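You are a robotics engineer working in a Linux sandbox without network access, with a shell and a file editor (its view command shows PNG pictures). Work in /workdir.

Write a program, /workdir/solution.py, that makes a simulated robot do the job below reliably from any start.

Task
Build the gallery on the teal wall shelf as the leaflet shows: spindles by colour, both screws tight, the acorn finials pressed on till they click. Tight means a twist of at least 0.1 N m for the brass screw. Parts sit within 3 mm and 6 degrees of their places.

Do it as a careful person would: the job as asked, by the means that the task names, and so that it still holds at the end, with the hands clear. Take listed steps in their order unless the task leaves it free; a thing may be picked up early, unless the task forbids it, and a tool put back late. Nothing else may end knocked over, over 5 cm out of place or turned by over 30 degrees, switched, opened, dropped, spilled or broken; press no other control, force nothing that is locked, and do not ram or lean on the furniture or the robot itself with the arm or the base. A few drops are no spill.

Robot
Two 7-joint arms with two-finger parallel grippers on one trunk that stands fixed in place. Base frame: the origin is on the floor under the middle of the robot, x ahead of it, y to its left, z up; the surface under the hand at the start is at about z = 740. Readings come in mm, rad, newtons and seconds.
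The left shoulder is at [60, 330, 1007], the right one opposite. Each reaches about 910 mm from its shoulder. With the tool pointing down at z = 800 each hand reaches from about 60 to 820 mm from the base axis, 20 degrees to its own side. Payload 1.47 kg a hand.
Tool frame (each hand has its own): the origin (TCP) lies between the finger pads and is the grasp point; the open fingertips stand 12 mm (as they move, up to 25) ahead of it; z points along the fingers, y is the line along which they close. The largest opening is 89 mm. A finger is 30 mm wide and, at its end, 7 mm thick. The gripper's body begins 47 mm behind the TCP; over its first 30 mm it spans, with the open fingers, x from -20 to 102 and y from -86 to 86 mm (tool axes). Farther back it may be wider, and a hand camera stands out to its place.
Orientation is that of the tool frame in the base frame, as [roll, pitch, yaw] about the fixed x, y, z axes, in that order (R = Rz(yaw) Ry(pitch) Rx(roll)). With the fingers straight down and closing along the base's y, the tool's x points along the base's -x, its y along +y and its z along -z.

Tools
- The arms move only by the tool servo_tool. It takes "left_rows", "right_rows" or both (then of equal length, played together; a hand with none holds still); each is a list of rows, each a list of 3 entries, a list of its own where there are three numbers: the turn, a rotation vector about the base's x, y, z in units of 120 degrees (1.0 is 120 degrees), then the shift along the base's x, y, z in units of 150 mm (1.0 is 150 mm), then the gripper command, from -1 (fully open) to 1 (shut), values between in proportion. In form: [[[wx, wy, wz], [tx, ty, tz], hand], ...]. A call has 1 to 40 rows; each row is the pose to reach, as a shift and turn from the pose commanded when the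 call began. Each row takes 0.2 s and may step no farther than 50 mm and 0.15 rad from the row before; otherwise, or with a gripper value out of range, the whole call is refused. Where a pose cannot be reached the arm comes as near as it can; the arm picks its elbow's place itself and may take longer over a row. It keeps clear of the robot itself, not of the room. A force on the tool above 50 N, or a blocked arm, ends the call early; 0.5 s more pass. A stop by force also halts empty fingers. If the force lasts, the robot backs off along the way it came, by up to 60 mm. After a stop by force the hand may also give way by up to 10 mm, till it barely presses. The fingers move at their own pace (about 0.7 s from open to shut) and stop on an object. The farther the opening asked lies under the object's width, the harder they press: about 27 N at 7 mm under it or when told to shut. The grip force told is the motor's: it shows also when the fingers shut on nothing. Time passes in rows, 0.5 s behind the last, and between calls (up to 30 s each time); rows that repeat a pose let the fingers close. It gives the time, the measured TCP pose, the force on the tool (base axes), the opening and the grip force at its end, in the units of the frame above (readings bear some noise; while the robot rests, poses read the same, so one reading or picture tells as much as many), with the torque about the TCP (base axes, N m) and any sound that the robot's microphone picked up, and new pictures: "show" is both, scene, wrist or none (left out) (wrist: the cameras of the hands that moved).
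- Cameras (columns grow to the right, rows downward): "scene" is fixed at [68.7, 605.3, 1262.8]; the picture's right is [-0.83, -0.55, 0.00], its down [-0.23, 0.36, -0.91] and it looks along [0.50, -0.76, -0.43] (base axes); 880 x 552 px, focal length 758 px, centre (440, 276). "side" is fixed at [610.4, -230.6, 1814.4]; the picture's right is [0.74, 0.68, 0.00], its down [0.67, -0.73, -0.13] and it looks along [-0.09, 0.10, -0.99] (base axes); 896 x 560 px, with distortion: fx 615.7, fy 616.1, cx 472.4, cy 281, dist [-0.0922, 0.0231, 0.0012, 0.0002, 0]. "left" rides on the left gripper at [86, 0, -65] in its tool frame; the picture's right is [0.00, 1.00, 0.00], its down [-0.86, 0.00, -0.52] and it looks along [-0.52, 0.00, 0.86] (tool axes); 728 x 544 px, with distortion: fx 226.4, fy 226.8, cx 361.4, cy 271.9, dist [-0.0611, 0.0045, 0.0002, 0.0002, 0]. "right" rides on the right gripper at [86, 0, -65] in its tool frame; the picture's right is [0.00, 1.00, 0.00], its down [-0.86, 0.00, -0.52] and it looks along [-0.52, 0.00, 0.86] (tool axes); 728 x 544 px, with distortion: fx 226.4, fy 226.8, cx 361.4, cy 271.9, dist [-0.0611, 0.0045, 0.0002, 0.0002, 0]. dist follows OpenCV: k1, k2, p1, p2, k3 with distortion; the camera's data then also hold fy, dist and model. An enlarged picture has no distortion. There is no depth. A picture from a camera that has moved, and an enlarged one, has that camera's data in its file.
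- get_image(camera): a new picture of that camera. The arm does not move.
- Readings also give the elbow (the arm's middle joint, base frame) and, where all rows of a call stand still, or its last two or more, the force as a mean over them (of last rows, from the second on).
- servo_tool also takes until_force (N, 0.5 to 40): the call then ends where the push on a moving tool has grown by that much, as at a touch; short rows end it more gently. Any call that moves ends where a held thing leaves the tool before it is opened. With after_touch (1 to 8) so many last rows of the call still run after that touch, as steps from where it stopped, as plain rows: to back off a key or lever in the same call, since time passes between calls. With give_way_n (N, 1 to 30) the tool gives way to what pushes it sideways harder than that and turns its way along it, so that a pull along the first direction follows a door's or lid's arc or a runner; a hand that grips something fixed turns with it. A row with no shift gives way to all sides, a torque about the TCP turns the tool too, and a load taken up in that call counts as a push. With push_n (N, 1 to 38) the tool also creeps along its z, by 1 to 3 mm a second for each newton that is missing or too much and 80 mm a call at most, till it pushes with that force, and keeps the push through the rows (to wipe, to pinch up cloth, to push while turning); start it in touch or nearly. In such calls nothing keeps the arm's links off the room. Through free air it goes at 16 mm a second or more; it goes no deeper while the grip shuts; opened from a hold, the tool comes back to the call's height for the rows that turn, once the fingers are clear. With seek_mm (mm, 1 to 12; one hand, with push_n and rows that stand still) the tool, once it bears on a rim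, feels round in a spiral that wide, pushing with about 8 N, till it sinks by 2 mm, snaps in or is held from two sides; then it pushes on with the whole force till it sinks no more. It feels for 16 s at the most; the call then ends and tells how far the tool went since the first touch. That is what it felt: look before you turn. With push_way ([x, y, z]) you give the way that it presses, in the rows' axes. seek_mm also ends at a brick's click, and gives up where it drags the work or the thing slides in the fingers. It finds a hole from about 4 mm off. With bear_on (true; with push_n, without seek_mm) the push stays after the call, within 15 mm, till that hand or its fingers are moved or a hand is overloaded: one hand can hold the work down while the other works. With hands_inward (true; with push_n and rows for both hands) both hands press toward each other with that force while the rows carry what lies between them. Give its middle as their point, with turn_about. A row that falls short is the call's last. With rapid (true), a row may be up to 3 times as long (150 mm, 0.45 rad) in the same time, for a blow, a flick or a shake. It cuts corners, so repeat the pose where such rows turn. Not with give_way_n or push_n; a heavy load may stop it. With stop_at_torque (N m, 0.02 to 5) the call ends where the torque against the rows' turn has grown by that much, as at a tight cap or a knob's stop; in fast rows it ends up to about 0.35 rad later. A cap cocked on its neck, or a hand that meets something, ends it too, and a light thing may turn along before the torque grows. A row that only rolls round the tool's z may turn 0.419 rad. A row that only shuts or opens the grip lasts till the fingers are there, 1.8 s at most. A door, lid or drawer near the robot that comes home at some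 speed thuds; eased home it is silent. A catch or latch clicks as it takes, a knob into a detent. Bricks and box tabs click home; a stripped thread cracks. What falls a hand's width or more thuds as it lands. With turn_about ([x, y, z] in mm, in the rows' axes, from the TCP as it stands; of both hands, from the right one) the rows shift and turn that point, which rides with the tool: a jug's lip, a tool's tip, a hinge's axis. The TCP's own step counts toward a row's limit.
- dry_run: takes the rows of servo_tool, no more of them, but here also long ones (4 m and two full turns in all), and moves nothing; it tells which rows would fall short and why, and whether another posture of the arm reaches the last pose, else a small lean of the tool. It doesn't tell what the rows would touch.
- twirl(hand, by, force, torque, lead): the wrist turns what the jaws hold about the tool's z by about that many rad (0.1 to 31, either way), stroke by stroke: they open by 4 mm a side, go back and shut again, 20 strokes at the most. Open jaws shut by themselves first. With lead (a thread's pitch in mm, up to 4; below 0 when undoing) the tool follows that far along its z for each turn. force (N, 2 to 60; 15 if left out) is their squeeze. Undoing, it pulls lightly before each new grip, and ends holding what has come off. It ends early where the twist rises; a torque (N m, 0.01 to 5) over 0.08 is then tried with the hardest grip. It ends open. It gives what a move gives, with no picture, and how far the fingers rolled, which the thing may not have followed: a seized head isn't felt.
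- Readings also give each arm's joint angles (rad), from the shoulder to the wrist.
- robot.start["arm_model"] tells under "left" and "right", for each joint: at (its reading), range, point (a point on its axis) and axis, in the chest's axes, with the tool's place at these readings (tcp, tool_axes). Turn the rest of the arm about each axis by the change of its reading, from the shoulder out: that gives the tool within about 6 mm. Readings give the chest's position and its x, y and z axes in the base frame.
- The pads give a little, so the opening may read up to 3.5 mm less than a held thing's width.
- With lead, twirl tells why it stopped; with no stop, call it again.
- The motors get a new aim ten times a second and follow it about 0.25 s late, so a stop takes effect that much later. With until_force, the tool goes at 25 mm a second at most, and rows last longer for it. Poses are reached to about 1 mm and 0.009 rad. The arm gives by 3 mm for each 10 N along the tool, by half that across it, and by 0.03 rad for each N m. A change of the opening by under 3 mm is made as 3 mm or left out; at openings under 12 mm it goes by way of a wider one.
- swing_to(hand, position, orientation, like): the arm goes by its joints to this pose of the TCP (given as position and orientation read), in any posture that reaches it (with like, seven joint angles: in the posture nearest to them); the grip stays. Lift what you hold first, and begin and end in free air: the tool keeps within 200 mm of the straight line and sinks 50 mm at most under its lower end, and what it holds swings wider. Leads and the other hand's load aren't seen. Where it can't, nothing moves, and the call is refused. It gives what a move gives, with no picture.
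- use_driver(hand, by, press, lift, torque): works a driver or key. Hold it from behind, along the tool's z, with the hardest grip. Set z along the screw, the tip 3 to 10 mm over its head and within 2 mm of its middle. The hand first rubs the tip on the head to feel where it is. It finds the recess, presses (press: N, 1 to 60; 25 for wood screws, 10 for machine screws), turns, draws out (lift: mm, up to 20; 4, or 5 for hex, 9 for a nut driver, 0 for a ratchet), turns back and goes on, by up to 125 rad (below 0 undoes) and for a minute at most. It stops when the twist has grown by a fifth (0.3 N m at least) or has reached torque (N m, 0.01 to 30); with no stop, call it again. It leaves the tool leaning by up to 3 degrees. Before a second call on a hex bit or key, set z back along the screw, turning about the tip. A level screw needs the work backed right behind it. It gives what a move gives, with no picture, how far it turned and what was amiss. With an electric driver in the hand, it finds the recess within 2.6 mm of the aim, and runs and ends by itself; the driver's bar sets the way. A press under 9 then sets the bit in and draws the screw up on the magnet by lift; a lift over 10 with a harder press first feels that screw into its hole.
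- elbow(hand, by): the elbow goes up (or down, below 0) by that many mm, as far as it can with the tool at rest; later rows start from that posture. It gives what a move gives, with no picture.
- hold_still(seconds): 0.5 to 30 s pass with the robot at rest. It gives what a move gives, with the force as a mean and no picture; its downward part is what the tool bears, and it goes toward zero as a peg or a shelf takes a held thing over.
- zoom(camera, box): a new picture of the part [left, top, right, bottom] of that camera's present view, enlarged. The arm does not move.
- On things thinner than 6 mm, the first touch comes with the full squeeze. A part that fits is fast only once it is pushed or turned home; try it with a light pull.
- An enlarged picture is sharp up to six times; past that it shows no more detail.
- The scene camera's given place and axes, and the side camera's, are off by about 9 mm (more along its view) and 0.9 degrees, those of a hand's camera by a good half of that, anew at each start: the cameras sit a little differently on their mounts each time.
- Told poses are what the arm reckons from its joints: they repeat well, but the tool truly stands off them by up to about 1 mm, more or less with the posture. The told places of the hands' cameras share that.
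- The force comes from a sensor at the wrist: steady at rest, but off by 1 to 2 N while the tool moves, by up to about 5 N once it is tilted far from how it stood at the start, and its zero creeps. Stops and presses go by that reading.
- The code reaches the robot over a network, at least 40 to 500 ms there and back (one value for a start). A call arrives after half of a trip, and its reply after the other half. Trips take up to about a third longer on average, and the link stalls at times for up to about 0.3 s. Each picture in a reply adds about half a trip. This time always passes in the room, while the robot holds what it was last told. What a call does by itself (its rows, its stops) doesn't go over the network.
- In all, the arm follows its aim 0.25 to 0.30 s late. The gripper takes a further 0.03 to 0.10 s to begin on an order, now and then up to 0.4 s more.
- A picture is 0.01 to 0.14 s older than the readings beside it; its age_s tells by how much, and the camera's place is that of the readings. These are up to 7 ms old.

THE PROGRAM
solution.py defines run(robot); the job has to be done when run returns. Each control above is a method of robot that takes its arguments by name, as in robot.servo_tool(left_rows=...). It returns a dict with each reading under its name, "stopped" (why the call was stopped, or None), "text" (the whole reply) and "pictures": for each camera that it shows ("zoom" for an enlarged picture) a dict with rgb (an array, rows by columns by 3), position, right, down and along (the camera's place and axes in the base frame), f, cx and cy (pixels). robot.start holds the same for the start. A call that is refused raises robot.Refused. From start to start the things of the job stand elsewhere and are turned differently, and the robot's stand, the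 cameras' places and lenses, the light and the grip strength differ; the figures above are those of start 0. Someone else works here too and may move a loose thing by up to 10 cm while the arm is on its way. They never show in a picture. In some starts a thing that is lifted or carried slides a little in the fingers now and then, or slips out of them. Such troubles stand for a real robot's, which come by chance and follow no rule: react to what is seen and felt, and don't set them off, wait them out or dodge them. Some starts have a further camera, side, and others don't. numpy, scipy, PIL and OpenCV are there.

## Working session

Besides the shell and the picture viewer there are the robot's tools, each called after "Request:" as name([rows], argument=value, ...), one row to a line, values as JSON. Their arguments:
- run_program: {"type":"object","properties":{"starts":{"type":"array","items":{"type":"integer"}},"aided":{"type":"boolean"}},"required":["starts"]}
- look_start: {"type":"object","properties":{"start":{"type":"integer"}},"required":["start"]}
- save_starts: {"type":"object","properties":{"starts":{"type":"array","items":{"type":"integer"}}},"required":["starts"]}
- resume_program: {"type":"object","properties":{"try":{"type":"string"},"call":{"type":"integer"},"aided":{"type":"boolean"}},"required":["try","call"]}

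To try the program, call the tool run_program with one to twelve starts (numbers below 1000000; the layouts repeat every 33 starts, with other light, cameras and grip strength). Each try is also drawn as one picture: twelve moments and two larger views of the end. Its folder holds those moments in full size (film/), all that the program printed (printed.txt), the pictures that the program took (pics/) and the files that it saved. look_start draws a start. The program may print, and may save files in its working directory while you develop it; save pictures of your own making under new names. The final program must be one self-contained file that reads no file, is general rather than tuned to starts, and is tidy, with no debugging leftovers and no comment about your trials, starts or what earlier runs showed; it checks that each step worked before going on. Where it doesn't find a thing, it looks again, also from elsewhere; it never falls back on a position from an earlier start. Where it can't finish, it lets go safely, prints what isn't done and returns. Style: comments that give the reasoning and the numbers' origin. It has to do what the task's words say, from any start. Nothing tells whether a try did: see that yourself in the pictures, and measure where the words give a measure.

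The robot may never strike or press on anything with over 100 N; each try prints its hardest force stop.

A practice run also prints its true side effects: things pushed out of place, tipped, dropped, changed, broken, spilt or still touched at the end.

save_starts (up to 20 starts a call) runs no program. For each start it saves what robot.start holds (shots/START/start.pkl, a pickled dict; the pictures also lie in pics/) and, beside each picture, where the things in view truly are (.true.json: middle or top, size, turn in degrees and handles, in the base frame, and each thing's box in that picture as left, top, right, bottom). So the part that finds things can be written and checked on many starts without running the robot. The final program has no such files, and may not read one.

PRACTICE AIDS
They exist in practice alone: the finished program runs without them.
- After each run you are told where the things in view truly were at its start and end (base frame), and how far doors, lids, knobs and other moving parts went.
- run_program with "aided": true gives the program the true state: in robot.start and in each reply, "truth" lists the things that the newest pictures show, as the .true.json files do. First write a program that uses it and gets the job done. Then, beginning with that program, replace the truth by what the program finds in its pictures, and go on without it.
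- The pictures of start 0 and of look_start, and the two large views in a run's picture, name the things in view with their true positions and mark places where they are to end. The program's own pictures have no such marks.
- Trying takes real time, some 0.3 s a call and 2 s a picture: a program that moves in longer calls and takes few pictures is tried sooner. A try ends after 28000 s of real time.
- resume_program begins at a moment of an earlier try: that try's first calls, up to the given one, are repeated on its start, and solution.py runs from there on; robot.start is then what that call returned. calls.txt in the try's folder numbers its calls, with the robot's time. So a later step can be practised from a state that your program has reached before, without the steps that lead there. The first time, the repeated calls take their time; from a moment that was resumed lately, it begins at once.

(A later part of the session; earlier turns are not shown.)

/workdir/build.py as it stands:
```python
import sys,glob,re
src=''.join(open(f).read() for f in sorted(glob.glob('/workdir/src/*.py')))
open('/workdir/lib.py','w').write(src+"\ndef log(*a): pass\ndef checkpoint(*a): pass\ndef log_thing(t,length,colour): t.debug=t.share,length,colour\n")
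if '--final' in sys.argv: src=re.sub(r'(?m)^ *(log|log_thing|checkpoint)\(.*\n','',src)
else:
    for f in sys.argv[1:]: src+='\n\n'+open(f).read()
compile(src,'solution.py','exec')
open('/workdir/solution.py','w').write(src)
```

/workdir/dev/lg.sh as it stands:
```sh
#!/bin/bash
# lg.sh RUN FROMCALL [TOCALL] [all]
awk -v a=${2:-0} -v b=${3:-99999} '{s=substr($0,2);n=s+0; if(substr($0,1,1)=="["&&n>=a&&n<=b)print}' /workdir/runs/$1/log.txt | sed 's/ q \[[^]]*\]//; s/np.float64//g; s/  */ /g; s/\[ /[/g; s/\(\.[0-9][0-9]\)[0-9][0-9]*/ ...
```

```bash
cd /workdir; W=175 dev/lg.sh 033_start200 712 728; echo; W=175 dev/lg.sh 033_start200 795 845; echo; W=175 dev/lg.sh 033_start202 415 442
```

```text
712 r sv 7 {'until_force': 4} p [772.1 -320.3 777.8] yaw -90 tilt -18 w 45.2 0.0 F [1. 0. -0.1] T [0. 0.14 0.06] 
713 picked [-143.71 -1.45 71.33] [0.93 0.01 -0.37] [0.6 0. -0.1]
714 REFUSED sv a part has slipped out of the right hand
719 TROUBLE a part has slipped out of the right hand 
719 CHECKPOINT 719 15 cpu 544
722 search screwdriver [773.2 -319.9 749.16] 1
727 leaning? finial 0.93 4.5 ('finial', array([708.84, -263.78, 759.31]), array([0.56, 0.83, -0.07]), '0.96 5.0')
727 second look finial [708.66 -263.69 759.08] 4.0 -> finial [708.71 -263.84 759.07] [0.55 0.83 -0.08] 4.5 [0.93 123.73 0.81]
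727 inspect screwdriver [770.7 -264.52 761.61] [0.03 -1. 0.06] [0.99 463.52 1. ] moved [-0.27 -0.36 -0.03]
727 plan right Hold 4.2 [771.43 -320.95 777.95] yaw -88 tilt -18 45 -> [661.52 -113.85 856.16] yaw 90 tilt 68

796 REFUSED swing_to swing_to was refused: it found no way there; nothing moved
799 r sv 22 {'until_force': 3} p [773.2 -320.2 779.8] yaw -90 tilt -21 w 31.7 27.6 F [1.1 -0.1 -0.1] T [0.01 0.15 0.08] STOP22 force 
799 peck 0 [1. 1.03 1.65] [1.1 -0.1 -0.1]
806 second look finial [708.84 -263.48 759.07] 3.1 -> finial [708.87 -263.55 759.05] [0.56 0.83 -0.08] 4.8 [0.95 122.25 0.8 ]
806 inspect screwdriver [772.24 -261.87 761.62] [-0.01 -1. 0.07] [0.99 462.39 1. ] moved [-1.87 0.96 -1.57]
806 CHECKPOINT 806 15 cpu 563
811 second look finial [586.59 -303.76 759.03] 6.1 -> finial [586.58 -303.65 759.14] [-0.4 0.91 -0.08] 5.8 [0.98 144.31 0.86]
811 inspect finial [586.58 -303.65 759.14] [-0.4 0.91 -0.08] [0.98 144.31 0.86] moved [-0.34 -0.07 0.11]
811 plan right Hold 4.3 [584.68 -299.34 776.03] yaw 114 tilt -5 33.2 -> [661.52 -113.85 855.16] yaw -29 tilt 90
815 approach [586.11 -303.54 758.65] [-0.4 0.92 -0.02] 0.97 1.42
816 r sv 5 {'until_force': 4} p [583.8 -300.5 775.3] yaw 114 tilt -4 w 33.1 0.1 F [0.7 0.1 -0.2] T [-0.01 0.12 0.01] 
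817 picked [-16.8 1.12 18.61] [1. 0. -0.06] [0.6 -0.1 -0.1]
825 held 0.99 [-0.94 -0.53 0.07] [-0.01 -0.24 -0.08]
825 seat [0.44 131.03] [-2.62 1.2 -0.21] [0.22 -0.53 -2.75]
826 REFUSED swing_to swing_to was refused: it found no way there; nothing moved
830 r sv 22 {'until_force': 3} p [584.2 -299.7 775.7] yaw 113 tilt -4 w 20.9 27.5 F [1. 0.2 0.2] T [-0.02 0.19 0.01] STOP22 force 
830 peck 0 [0.46 -0.11 -0.51] [1. 0.2 0.2]
832 TROUBLE the place of a finial is not seen 
832 CHECKPOINT 832 15 cpu 581
836 shelf 0.91 [-0.89 0.19 -0. ] [0. 0. -0.49]
842 second look finial [708.47 -263.51 759.03] 6.0 -> finial [708.57 -263.5 759.15] [0.56 0.83 -0.08] 5.3 [0.98 146.29 0.76]
842 inspect finial [708.57 -263.5 759.15] [0.56 0.83 -0.08] [0.98 146.29 0.76] moved [-0.08 0.88 0.1 ]
842 plan right EndHold 5.3 [712.3 -266.01 775.32] yaw -34 tilt 0 41 -> [502.87 -15.82 760.41] yaw -30 tilt 0

416 inspect rail [505.2 -15.53 756.63] [0.01 0. 1. ] [0.81 626.6 0.15] moved [-0.23 1.22 0.05]
416 plan right Hold 4.0 [505.37 -16.12 778.67] yaw 90 tilt 30 36 -> [607.08 21.38 838.56] yaw 90 tilt 30
420 approach [505.33 -15.76 756.64] [0.01 -0. 1. ] 0.52 0.31
421 r sv 4 {'until_force': 4} p [505.4 -16.3 778.7] yaw 90 tilt 30 w 35.5 0.1 F [-0.3 0.3 0. ] T [-0.04 -0.05 -0.02] 
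422 picked [-14.64 0.3 26.49] [0.5 -0. -0.87] [0. 0.4 0.4]
427 held 0.52 [-0.22 -0.24 0.35] [-0.09 0.18 0. ]
427 held 0.52 [-0.22 -0.24 0.35] [-0.09 0.18 0. ]
430 r sv 22 {'until_force': 3} p [505.3 -16.2 778.7] yaw 90 tilt 30 w 24.0 27.9 F [-0.1 0.4 0.1] T [-0.16 -0.05 -0.01] STOP22 force 
430 peck 0 [0. 0.1 -0.2] [-0.1 0.4 0.1]
432 TROUBLE the rail is not seen in the fingers 
432 CHECKPOINT 432 12 cpu 321
436 propped? 0.68 0 None
436 propped? 0.60 0.43 (array([509.09, 66.24, 777.93]), array([-0.05, -0.99, 0.14]))
436 TROUBLE the rail is not where it was 
436 CHECKPOINT 436 12 cpu 333
439 inspect rail [505. 80.36 756.53] [-0. 0. 1.] [1. 730.68 0.52] moved [-0.09 -0.09 -0.03]
439 plan left Hold 4.1 [505. 80.99 778.57] yaw -90 tilt 30 36 -> [607.08 21.38 838.56] yaw -90 tilt 30
```

```bash
cd /workdir; sed -n 420,520p src/h_job.py; W=175 dev/lg.sh 033_start209 200 232;  echo; W=175 dev/lg.sh 033_start211 305 336
```

```text
            seen = self.measure_seat(view, seat, shape.solids.grown(0.5).moved(part))
            if furthest_move(shape, part, shifted(self.goal_for(errand, seen) @ errand.held, hover)) < 4.5:
                break
        return seen

    def insert(self, errand):
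        arm, seat, shape, seen = errand.arm, errand.seat, errand.thing.shape, errand.seat.pose
        in_front = 40 * self.world.shelf[:3, 0] * (shape is RAIL)
        above = shifted(tool_for(seen, shape, errand.held, errand.place), seat.hover - in_front)
        arm.go_over(above, errand.q_place, self.world.solids())
        clicks, spots = arm.clicks, itertools.count(1)
        for attempt in range(6):
            seen = self.line_up(errand, seen)
            goal = self.goal_for(errand, seen)
            if shape is RAIL:
                arm.move(shifted(goal, seat.hover), 10)
            arm.move(shifted(goal, (seat.entry + 2) * UP), 6)
            if shape is FINIAL:  # its socket is a millimetre wider all round than the screw's head
                arm.line(shifted(goal, -3 * UP), 2, until_force=PUSH[shape])
                if arm.clicks == clicks:
                    arm.press(FINIAL_PRESS)
                if arm.clicks > clicks:
                    break
            elif shape is SCREW:  # each landing swings it a little between the pads, so it is looked at again
                miss = feel_in(arm, goal, PUSH[shape], [max(attempt - 1, 0)]) - seat.entry
                if abs(miss) < 5:  # it stands on the rail
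                    correct_depth(errand, miss)
            else:
                feel_in(arm, goal, PUSH[shape], [0, *itertools.islice(spots, 3)])
            # A part that stands on the rim may have slid up in the fingers while the tool went all the way.
            # A screw that is halfway in drops once it is let go; drawn up again, it may jam and lift the rail.
            allowed = {FINIAL: SEATED + 1, SCREW: seat.entry / 2}.get(shape, SEATED)
            if arm.pose[2, 3] - goal[2, 3] < allowed:
                view = arm.look(np.vstack([apply(arm.pose @ errand.held, shape.points), seat.rim + circle(25, 8)]))
                with contextlib.suppress(Trouble):
                    measure_held(errand, view, self.world.solids().near(seat.rim, 150).moved(seen @ inverse(seat.pose)))
                part = arm.pose @ errand.held
                if part[2, 3] - seen[2, 3] < allowed and angle_between(part[:3, 2], UP) < 8 * DEG:
                    break
            arm.line(shifted(arm.aimed, (seen[2, 3] + seat.hover[2] - (arm.pose @ errand.held)[2, 3]) * UP), 10)
        else:
            raise Trouble(f"the {seat.kind.name} does not go in")
        log('INSERTED', seat.kind.name, (arm.pose @ errand.held)[:3, 3] - seen[:3, 3], arm.value('wrist_force'), arm.clicks - clicks)
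        seat.thing, errand.thing.seat, seat.fast = errand.thing, seat, shape is FINIAL and arm.clicks > clicks
        self.let_go(errand, seat.pose)
        if not seat.fast:
            self.confirm(seat, arm)
200 held 0.96 [-0.03 0.02 0.03] [-0.04 0.01 -0. ]
200 seat [0.97 205.37] [-0.53 0.48 -0.41] [-0.38 0.31 -4.85]
202 r sv 5 {'until_force': 6} p [606.9 -170.9 794.2] yaw 14 tilt -0 w 20.7 28.0 F [0.2 -0.2 0. ] T [0.03 0.03 0.01] STOP5 force 
202 peck 0 [-0.52 0.65 1.95] [0.2 -0.2 0. ]
204 r sv 4 {'until_force': 6} p [608.2 -172.2 794.3] yaw 14 tilt 1 w 20.7 27.7 F [-0.1 -0.3 -0.2] T [0.05 0.04 0.02] STOP4 force 
204 peck 13 [0.78 -0.65 2.05] [-0.1 -0.3 -0.2]
206 r sv 4 {'until_force': 6} p [607.2 -170.7 794.2] yaw 14 tilt -0 w 20.7 27.8 F [0.1 -0.4 -0.2] T [0.03 0.01 0.02] STOP4 force 
206 peck 14 [-0.22 0.85 1.95] [0.1 -0.4 -0.2]
208 r sv 4 {'until_force': 6} p [607. -171.9 794.1] yaw 14 tilt -0 w 20.7 28.3 F [0.3 0.6 0. ] T [0.07 0.04 0.01] STOP4 force 
208 peck 15 [-0.42 -0.35 1.85] [0.3 0.6 0. ]
212 held 0.95 [-0.01 -0. 0.02] [0.02 -0.03 -0. ]
212 seat [0.96 189.18] [-0.51 0.37 -0.38] [-0.21 0.39 -4.37]
214 r sv 5 {'until_force': 6} p [607.8 -172.9 795.5] yaw 14 tilt 0 w 20.7 27.8 F [0. -0.4 0. ] T [0.04 0.01 0.02] STOP5 force 
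214 peck 0 [0.36 -1.23 3.2 ] [0. -0.4 0. ]
216 r sv 5 {'until_force': 6} p [608.6 -170.3 795.3] yaw 14 tilt 0 w 20.7 28.0 F [0.1 -0.2 -0.2] T [0.03 0. 0.01] STOP4 force 
216 peck 16 [1.16 1.37 3. ] [0.1 -0.2 -0.2]
218 r sv 5 {'until_force': 6} p [606.1 -172. 795.3] yaw 14 tilt 0 w 20.7 28.2 F [1. -0.3 -1. ] T [0.04 -0.01 0.02] STOP4 force 
218 peck 17 [-1.34 -0.33 3. ] [1. -0.3 -1. ]
220 r sv 5 {'until_force': 6} p [608.5 -172.2 794.1] yaw 14 tilt -0 w 20.7 28.1 F [0. -0.3 -0.1] T [0.05 0.02 0.02] STOP5 force 
220 peck 18 [1.06 -0.53 1.8 ] [0. -0.3 -0.1]
226 r sv 22 {'until_force': 3} p [535.9 -488.2 775.4] yaw 60 tilt 0 w 20.7 27.8 F [-0.2 -0.1 0. ] T [0.03 0. 0.02] STOP22 force 
226 peck 0 [-0.25 -0.82 -0.3 ] [-0.2 -0.1 0. ]
228 TROUBLE the ferrule does not go in 
228 CHECKPOINT 228 2 cpu 125

307 held 1.00 [-0.05 -0.02 -1.58] [-0.05 -0. 0. ]
307 seat [1. 66.92] [0.29 1. 0.07] [-0.21 0.07 -2.12]
309 r sv 5 {'until_force': 6} p [608.1 -0.2 795.4] yaw -90 tilt 0 w 20.9 27.9 F [-0.8 0.4 0.4] T [-0.06 -0.05 -0.01] STOP4 force 
309 peck 0 [-0.26 0.62 4.15] [-0.8 0.4 0.4]
311 r sv 6 {'until_force': 6} p [610.2 -1.4 795.4] yaw -90 tilt 0 w 20.9 28.5 F [-1. 0.3 0.5] T [-0.05 -0.1 -0.01] STOP5 force 
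311 peck 13 [1.84 -0.58 4.15] [-1. 0.3 0.5]
313 r sv 6 {'until_force': 6} p [606.8 0.5 795.5] yaw -90 tilt 0 w 20.9 27.7 F [-0.6 0.2 0.3] T [-0.04 -0.03 -0.02] STOP5 force 
313 peck 14 [-1.56 1.32 4.25] [-0.6 0.2 0.3]
315 r sv 6 {'until_force': 6} p [608.9 -2.1 795.4] yaw -90 tilt -0 w 20.9 28.3 F [-0.8 0.2 0.1] T [-0.05 -0.09 -0.02] STOP5 force 
315 peck 15 [0.54 -1.28 4.15] [-0.8 0.2 0.1]
319 held 1.00 [0. 0.02 0.01] [0. -0.01 0. ]
319 seat [1. 58.48] [0.25 0.92 0.06] [-0.09 0.06 -1.32]
321 r sv 5 {'until_force': 6} p [608.2 -1.2 795.4] yaw -90 tilt 0 w 20.9 28.0 F [-0.5 0.2 0.3] T [-0.03 -0.07 -0.02] STOP5 force 
321 peck 0 [-0.12 -0.29 4.14] [-0.5 0.2 0.3]
323 r sv 6 {'until_force': 6} p [609.3 0.2 795.2] yaw -90 tilt 0 w 20.9 27.8 F [-0.8 0.2 0.6] T [-0.06 -0.08 -0.02] STOP5 force 
323 peck 16 [0.98 1.11 3.94] [-0.8 0.2 0.6]
325 r sv 5 {'until_force': 6} p [607.1 -1.2 795.4] yaw -90 tilt -0 w 20.9 28.1 F [-0.6 0.3 0.2] T [-0.06 -0.07 -0.01] STOP4 force 
325 peck 17 [-1.22 -0.29 4.14] [-0.6 0.3 0.2]
327 r sv 6 {'until_force': 6} p [608.8 -2. 795.3] yaw -90 tilt 0 w 20.9 28.4 F [-0.6 0.4 0.1] T [-0.06 -0.05 -0.01] STOP5 force 
327 peck 18 [0.48 -1.09 4.04] [-0.6 0.4 0.1]
331 r sv 22 {'until_force': 3} p [397.8 -55.5 766. ] yaw -173 tilt 0 w 20.9 27.7 F [-0.6 0.3 0.5] T [-0.05 -0.05 -0.01] STOP22 force 
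331 peck 0 [0.54 -0.04 0.97] [-0.6 0.3 0.5]
333 TROUBLE the ferrule does not go in 
333 CHECKPOINT 333 6 cpu 145
```

```bash
cd /workdir; python3 build.py --final; python3 dev/lint.py; grep -nEi "trial|\bstart [0-9]|\bruns?\b|debug|TODO|truth|pickle|open\(|earlier|practice|observed|showed" solution.py | head -30; sed -n 1,60p solution.py; grep -n "def tighten" -A105 solution.py | sed -n 14,105p
```

```text
undefined set()
unused arg squared shape
2766 lines
218:    """Edges of a turned part, from its (radius, height) profile that runs from the foot to the top.
1452:        trials = []
1469:                    trials += found[:1] + other_way[:1]
1470:        judged = [self.judge(thing, [view]) for _, thing in sorted(trials, key=rating, reverse=True)[:6]]
2360:# The screws: run down by the fingers, tightened with the screwdriver
2431:        raise Trouble("a screw does not run down")
2486:    # middle all edges run along the cross, and four times their angle is the same for each of its arms.
2720:        ("run the screws down", run_down, [seat for seat in screws if seat.entry != SHANK]),
2728:    """Does the first open chore over and over. A setback can reopen an earlier one, which then comes first."""
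2756:def run(robot):
"""Builds the gallery on the teal shelf in the order of the leaflet.

Posts, ferrules, spindles (blue, orange, yellow, orange, blue), rail, screws, finials.

Everything is found with the two hand cameras, by laying the edges of a measured model of each
part over the pictures. The shelf is also the target on which both cameras are calibrated. For each
part a planner picks a hand and a grip that fit at both ends of the move; the part is measured again
just before it is gripped, and once more in the hand together with its seat, so that neither a moved
part nor a slide in the fingers nor the arm's own error ends up in the result.

Lengths are in mm, angles in rad unless they say otherwise, poses are 4 x 4 matrices.
"""
import contextlib
import functools
import itertools
import operator

import cv2
import numpy as np
from scipy.optimize import least_squares
from scipy.spatial.transform import Rotation

EX, EY, UP = np.eye(3)
DEG = np.pi / 180


class Trouble(Exception):
    """A step did not work out; whoever asked for it looks again and may try anew."""


class NoGrip(Trouble):
    """No hand gets at any part of the kind that is wanted."""


class Refusal(Trouble):
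    """The robot turned a call down, and nothing moved."""


def unit(v):
    return v / (np.linalg.norm(v, axis=-1, keepdims=True) + 1e-12)


def rz(a):
    c, s, o = np.cos(a), np.sin(a), np.zeros(np.shape(a))
    return np.stack([c, -s, o, s, c, o, o, o, o + 1], -1).reshape(np.shape(a) + (3, 3))


def ry(a):
    c, s, o = np.cos(a), np.sin(a), np.zeros(np.shape(a))
    return np.stack([c, o, s, o, o + 1, o, -s, o, c], -1).reshape(np.shape(a) + (3, 3))


def turn(vector):
    return Rotation.from_rotvec(vector).as_matrix()


def turn_between(a, b):
    """The rotation vector, in base axes, that takes pose a's orientation to pose b's."""
    return Rotation.from_matrix(b[:3, :3] @ a[:3, :3].T).as_rotvec()

2537-        top, cross = find_cross(views, seat, rail.solids)
2538-        return angle, size, top, cross
2539-
2540-    def felt():
2541-        """The twist and the upward push on the tool, at rest, since in motion they read far off."""
2542-        arm.call("hold_still", seconds=1.5)
2543-        return np.array([arm.value("ft_torque")[2], arm.value("wrist_force")[2]])
2544-
2545-    def swing(start, first, last, **options):
2546-        tip, angles = (start @ errand.held)[:3, 3], np.linspace(first, last, int(abs(last - first) / 0.05) + 2)
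2547-        arm.servo([turned(start, angle * UP, tip) for angle in angles[1:]], **options)
2548-        return felt()
2549-
2550-    def dry_swing(size):
2551-        """The sensor's zero drifts by up to 0.1 N m and 1 N over a swing; gives it as a function of the angle."""
2552-        start = arm.aimed
2553-        last, first = swing(start, 0, -size), swing(start, -size, 0)
2554-        return lambda angle: first + (first - last) * angle / size
2555-
2556-    def turn_screw(size, zero):
2557-        """Turns the screw by up to that angle and eases off; gives the twist that it took and the angle eased to."""
2558-        start, angle = arm.aimed, 0
2559-        for _ in range(3):  # a jolt of the tip can end the swing as the twist does
2560-            loaded = swing(start, angle, -size, stop_at_torque=0.5)
2561-            angle = -np.linalg.norm(turn_between(start, arm.aimed))
2562-            twist = rest = (loaded - zero(angle))[0]
2563-            if size + angle < 3 * DEG or twist > 2 * DRIVER_TWIST:
2564-                break
2565-        # A tip that still bore on the slots would lift the gallery, whose posts stand loose in the shelf.
2566-        for _ in range(4):
2567-            if abs(rest) < 0.04:
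2568-                break
2569-            eased = angle + np.sign(rest) * (1.5 + 12 * abs(rest)) * DEG  # 0.3 N m are gone after five degrees
2570-            angle, rest = eased, (swing(start, angle, eased) - zero(eased))[0]
2571-        return twist, angle
2572-
2573-    def draw_out(unloaded):
2574-        """Lifts the tip 3 mm clear of the head and rocks it there, so that a gallery that has come along drops back.
2575-
2576-        Tells whether the tip was free after the first rocking; the wider ones may undo the screw.
2577-        """
2578-        arm.line(shifted(arm.pose, 6 * UP), 0.5)
2579-        start = arm.aimed
2580-        tip = (start @ errand.held)[:3, 3]
2581-        for tries, rock in enumerate(np.array([5, 8, 11, 14]) * DEG):
2582-            arm.servo([turned(start, rock * np.sin(i * np.pi / 4) * UP, tip) for i in range(1, 17)])
2583-            twist, push = felt() - unloaded
2584-            if abs(twist) < 0.07 and push > -0.6:  # only a twisted tip sticks, and one end of the gallery weighs 0.8 N
2585-                break
2586-        arm.rise(HOVER - 9)
2587-        return tries == 0
2588-
2589-    # A swing that turns nothing may have missed the slots: the handle can have rolled to another flat.
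2590-    top, guesses = seat.rim + HEAD * UP, itertools.cycle(BLADES + np.array([0, 0, 30, -30, 0, 15, -15]) * DEG)
2591-    blades, before = None, None
2592-    for _ in range(10):
2593-        _, _, top, cross = look_from_start(top, np.arange(12) * 30 * DEG)
2594-        if before is None or np.cos(4 * (cross - before)) > np.cos(4 * 5 * DEG):
2595-            blades = next(guesses)
2596-        angle, size, top, before = look_from_start(top, cross - blades - PLAY + np.arange(4) * np.pi / 2)
2597-        arm.move(with_tip_at(top + HOVER / 2 * UP, angle), 10)
2598-        zero = dry_swing(size)
2599-        arm.move(with_tip_at(top + 4 * UP, angle), 6)
2600-        arm.line(with_tip_at(top - 12 * UP, angle), 2, until_force=4)
2601-        miss = (arm.pose @ errand.held)[2, 3] - top[2] + HEAD / 2  # the recess takes the tip halfway into the head
2602-        if abs(miss) > HEAD / 2 + 0.7:  # neither on the head nor on the rail: the handle has slid in the fingers
2603-            correct_depth(errand, miss)
2604-        arm.line(shifted(arm.aimed, -4 * UP))  # the arm's give makes this 6 N, which keeps the tip in the recess
2605-        twist, eased = turn_screw(size, zero)
2606-        if draw_out(zero(eased)) and twist > DRIVER_TWIST:
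2607-            seat.fast = True
2608-            return
2609-    raise Trouble("the screwdriver does not get a screw tight")
2610-
2611-
2612-# ---------------------------------------------------------------------------------------------
2613-# The job
2614-# ---------------------------------------------------------------------------------------------
2615-
2616-PATIENCE = 10  # rounds without progress before a chore is given up
2617-
2618-
2619-def fetch(bench, seats, setbacks):
2620-    """Brings one part to one of these seats."""
2621-    try:
2622-        with bench.holding(seats, setbacks) as errand:
2623-            bench.insert(errand)
2624-    except NoGrip:
2625-        standing = [thing for thing in bench.world.loose(FERRULES) if abs(thing.pose[2, 2]) > 0.95]
2626-        if seats[0].kind is not FERRULES or not standing:
2627-            raise
2628-        tow(bench, standing[len(setbacks) % len(standing)], seats, setbacks)
```

```bash
cd /workdir; rm -rf /tmp/src_034; cp -r src /tmp/src_034; cp solution.py /tmp/final_034.py
```

```text
(no output)
```

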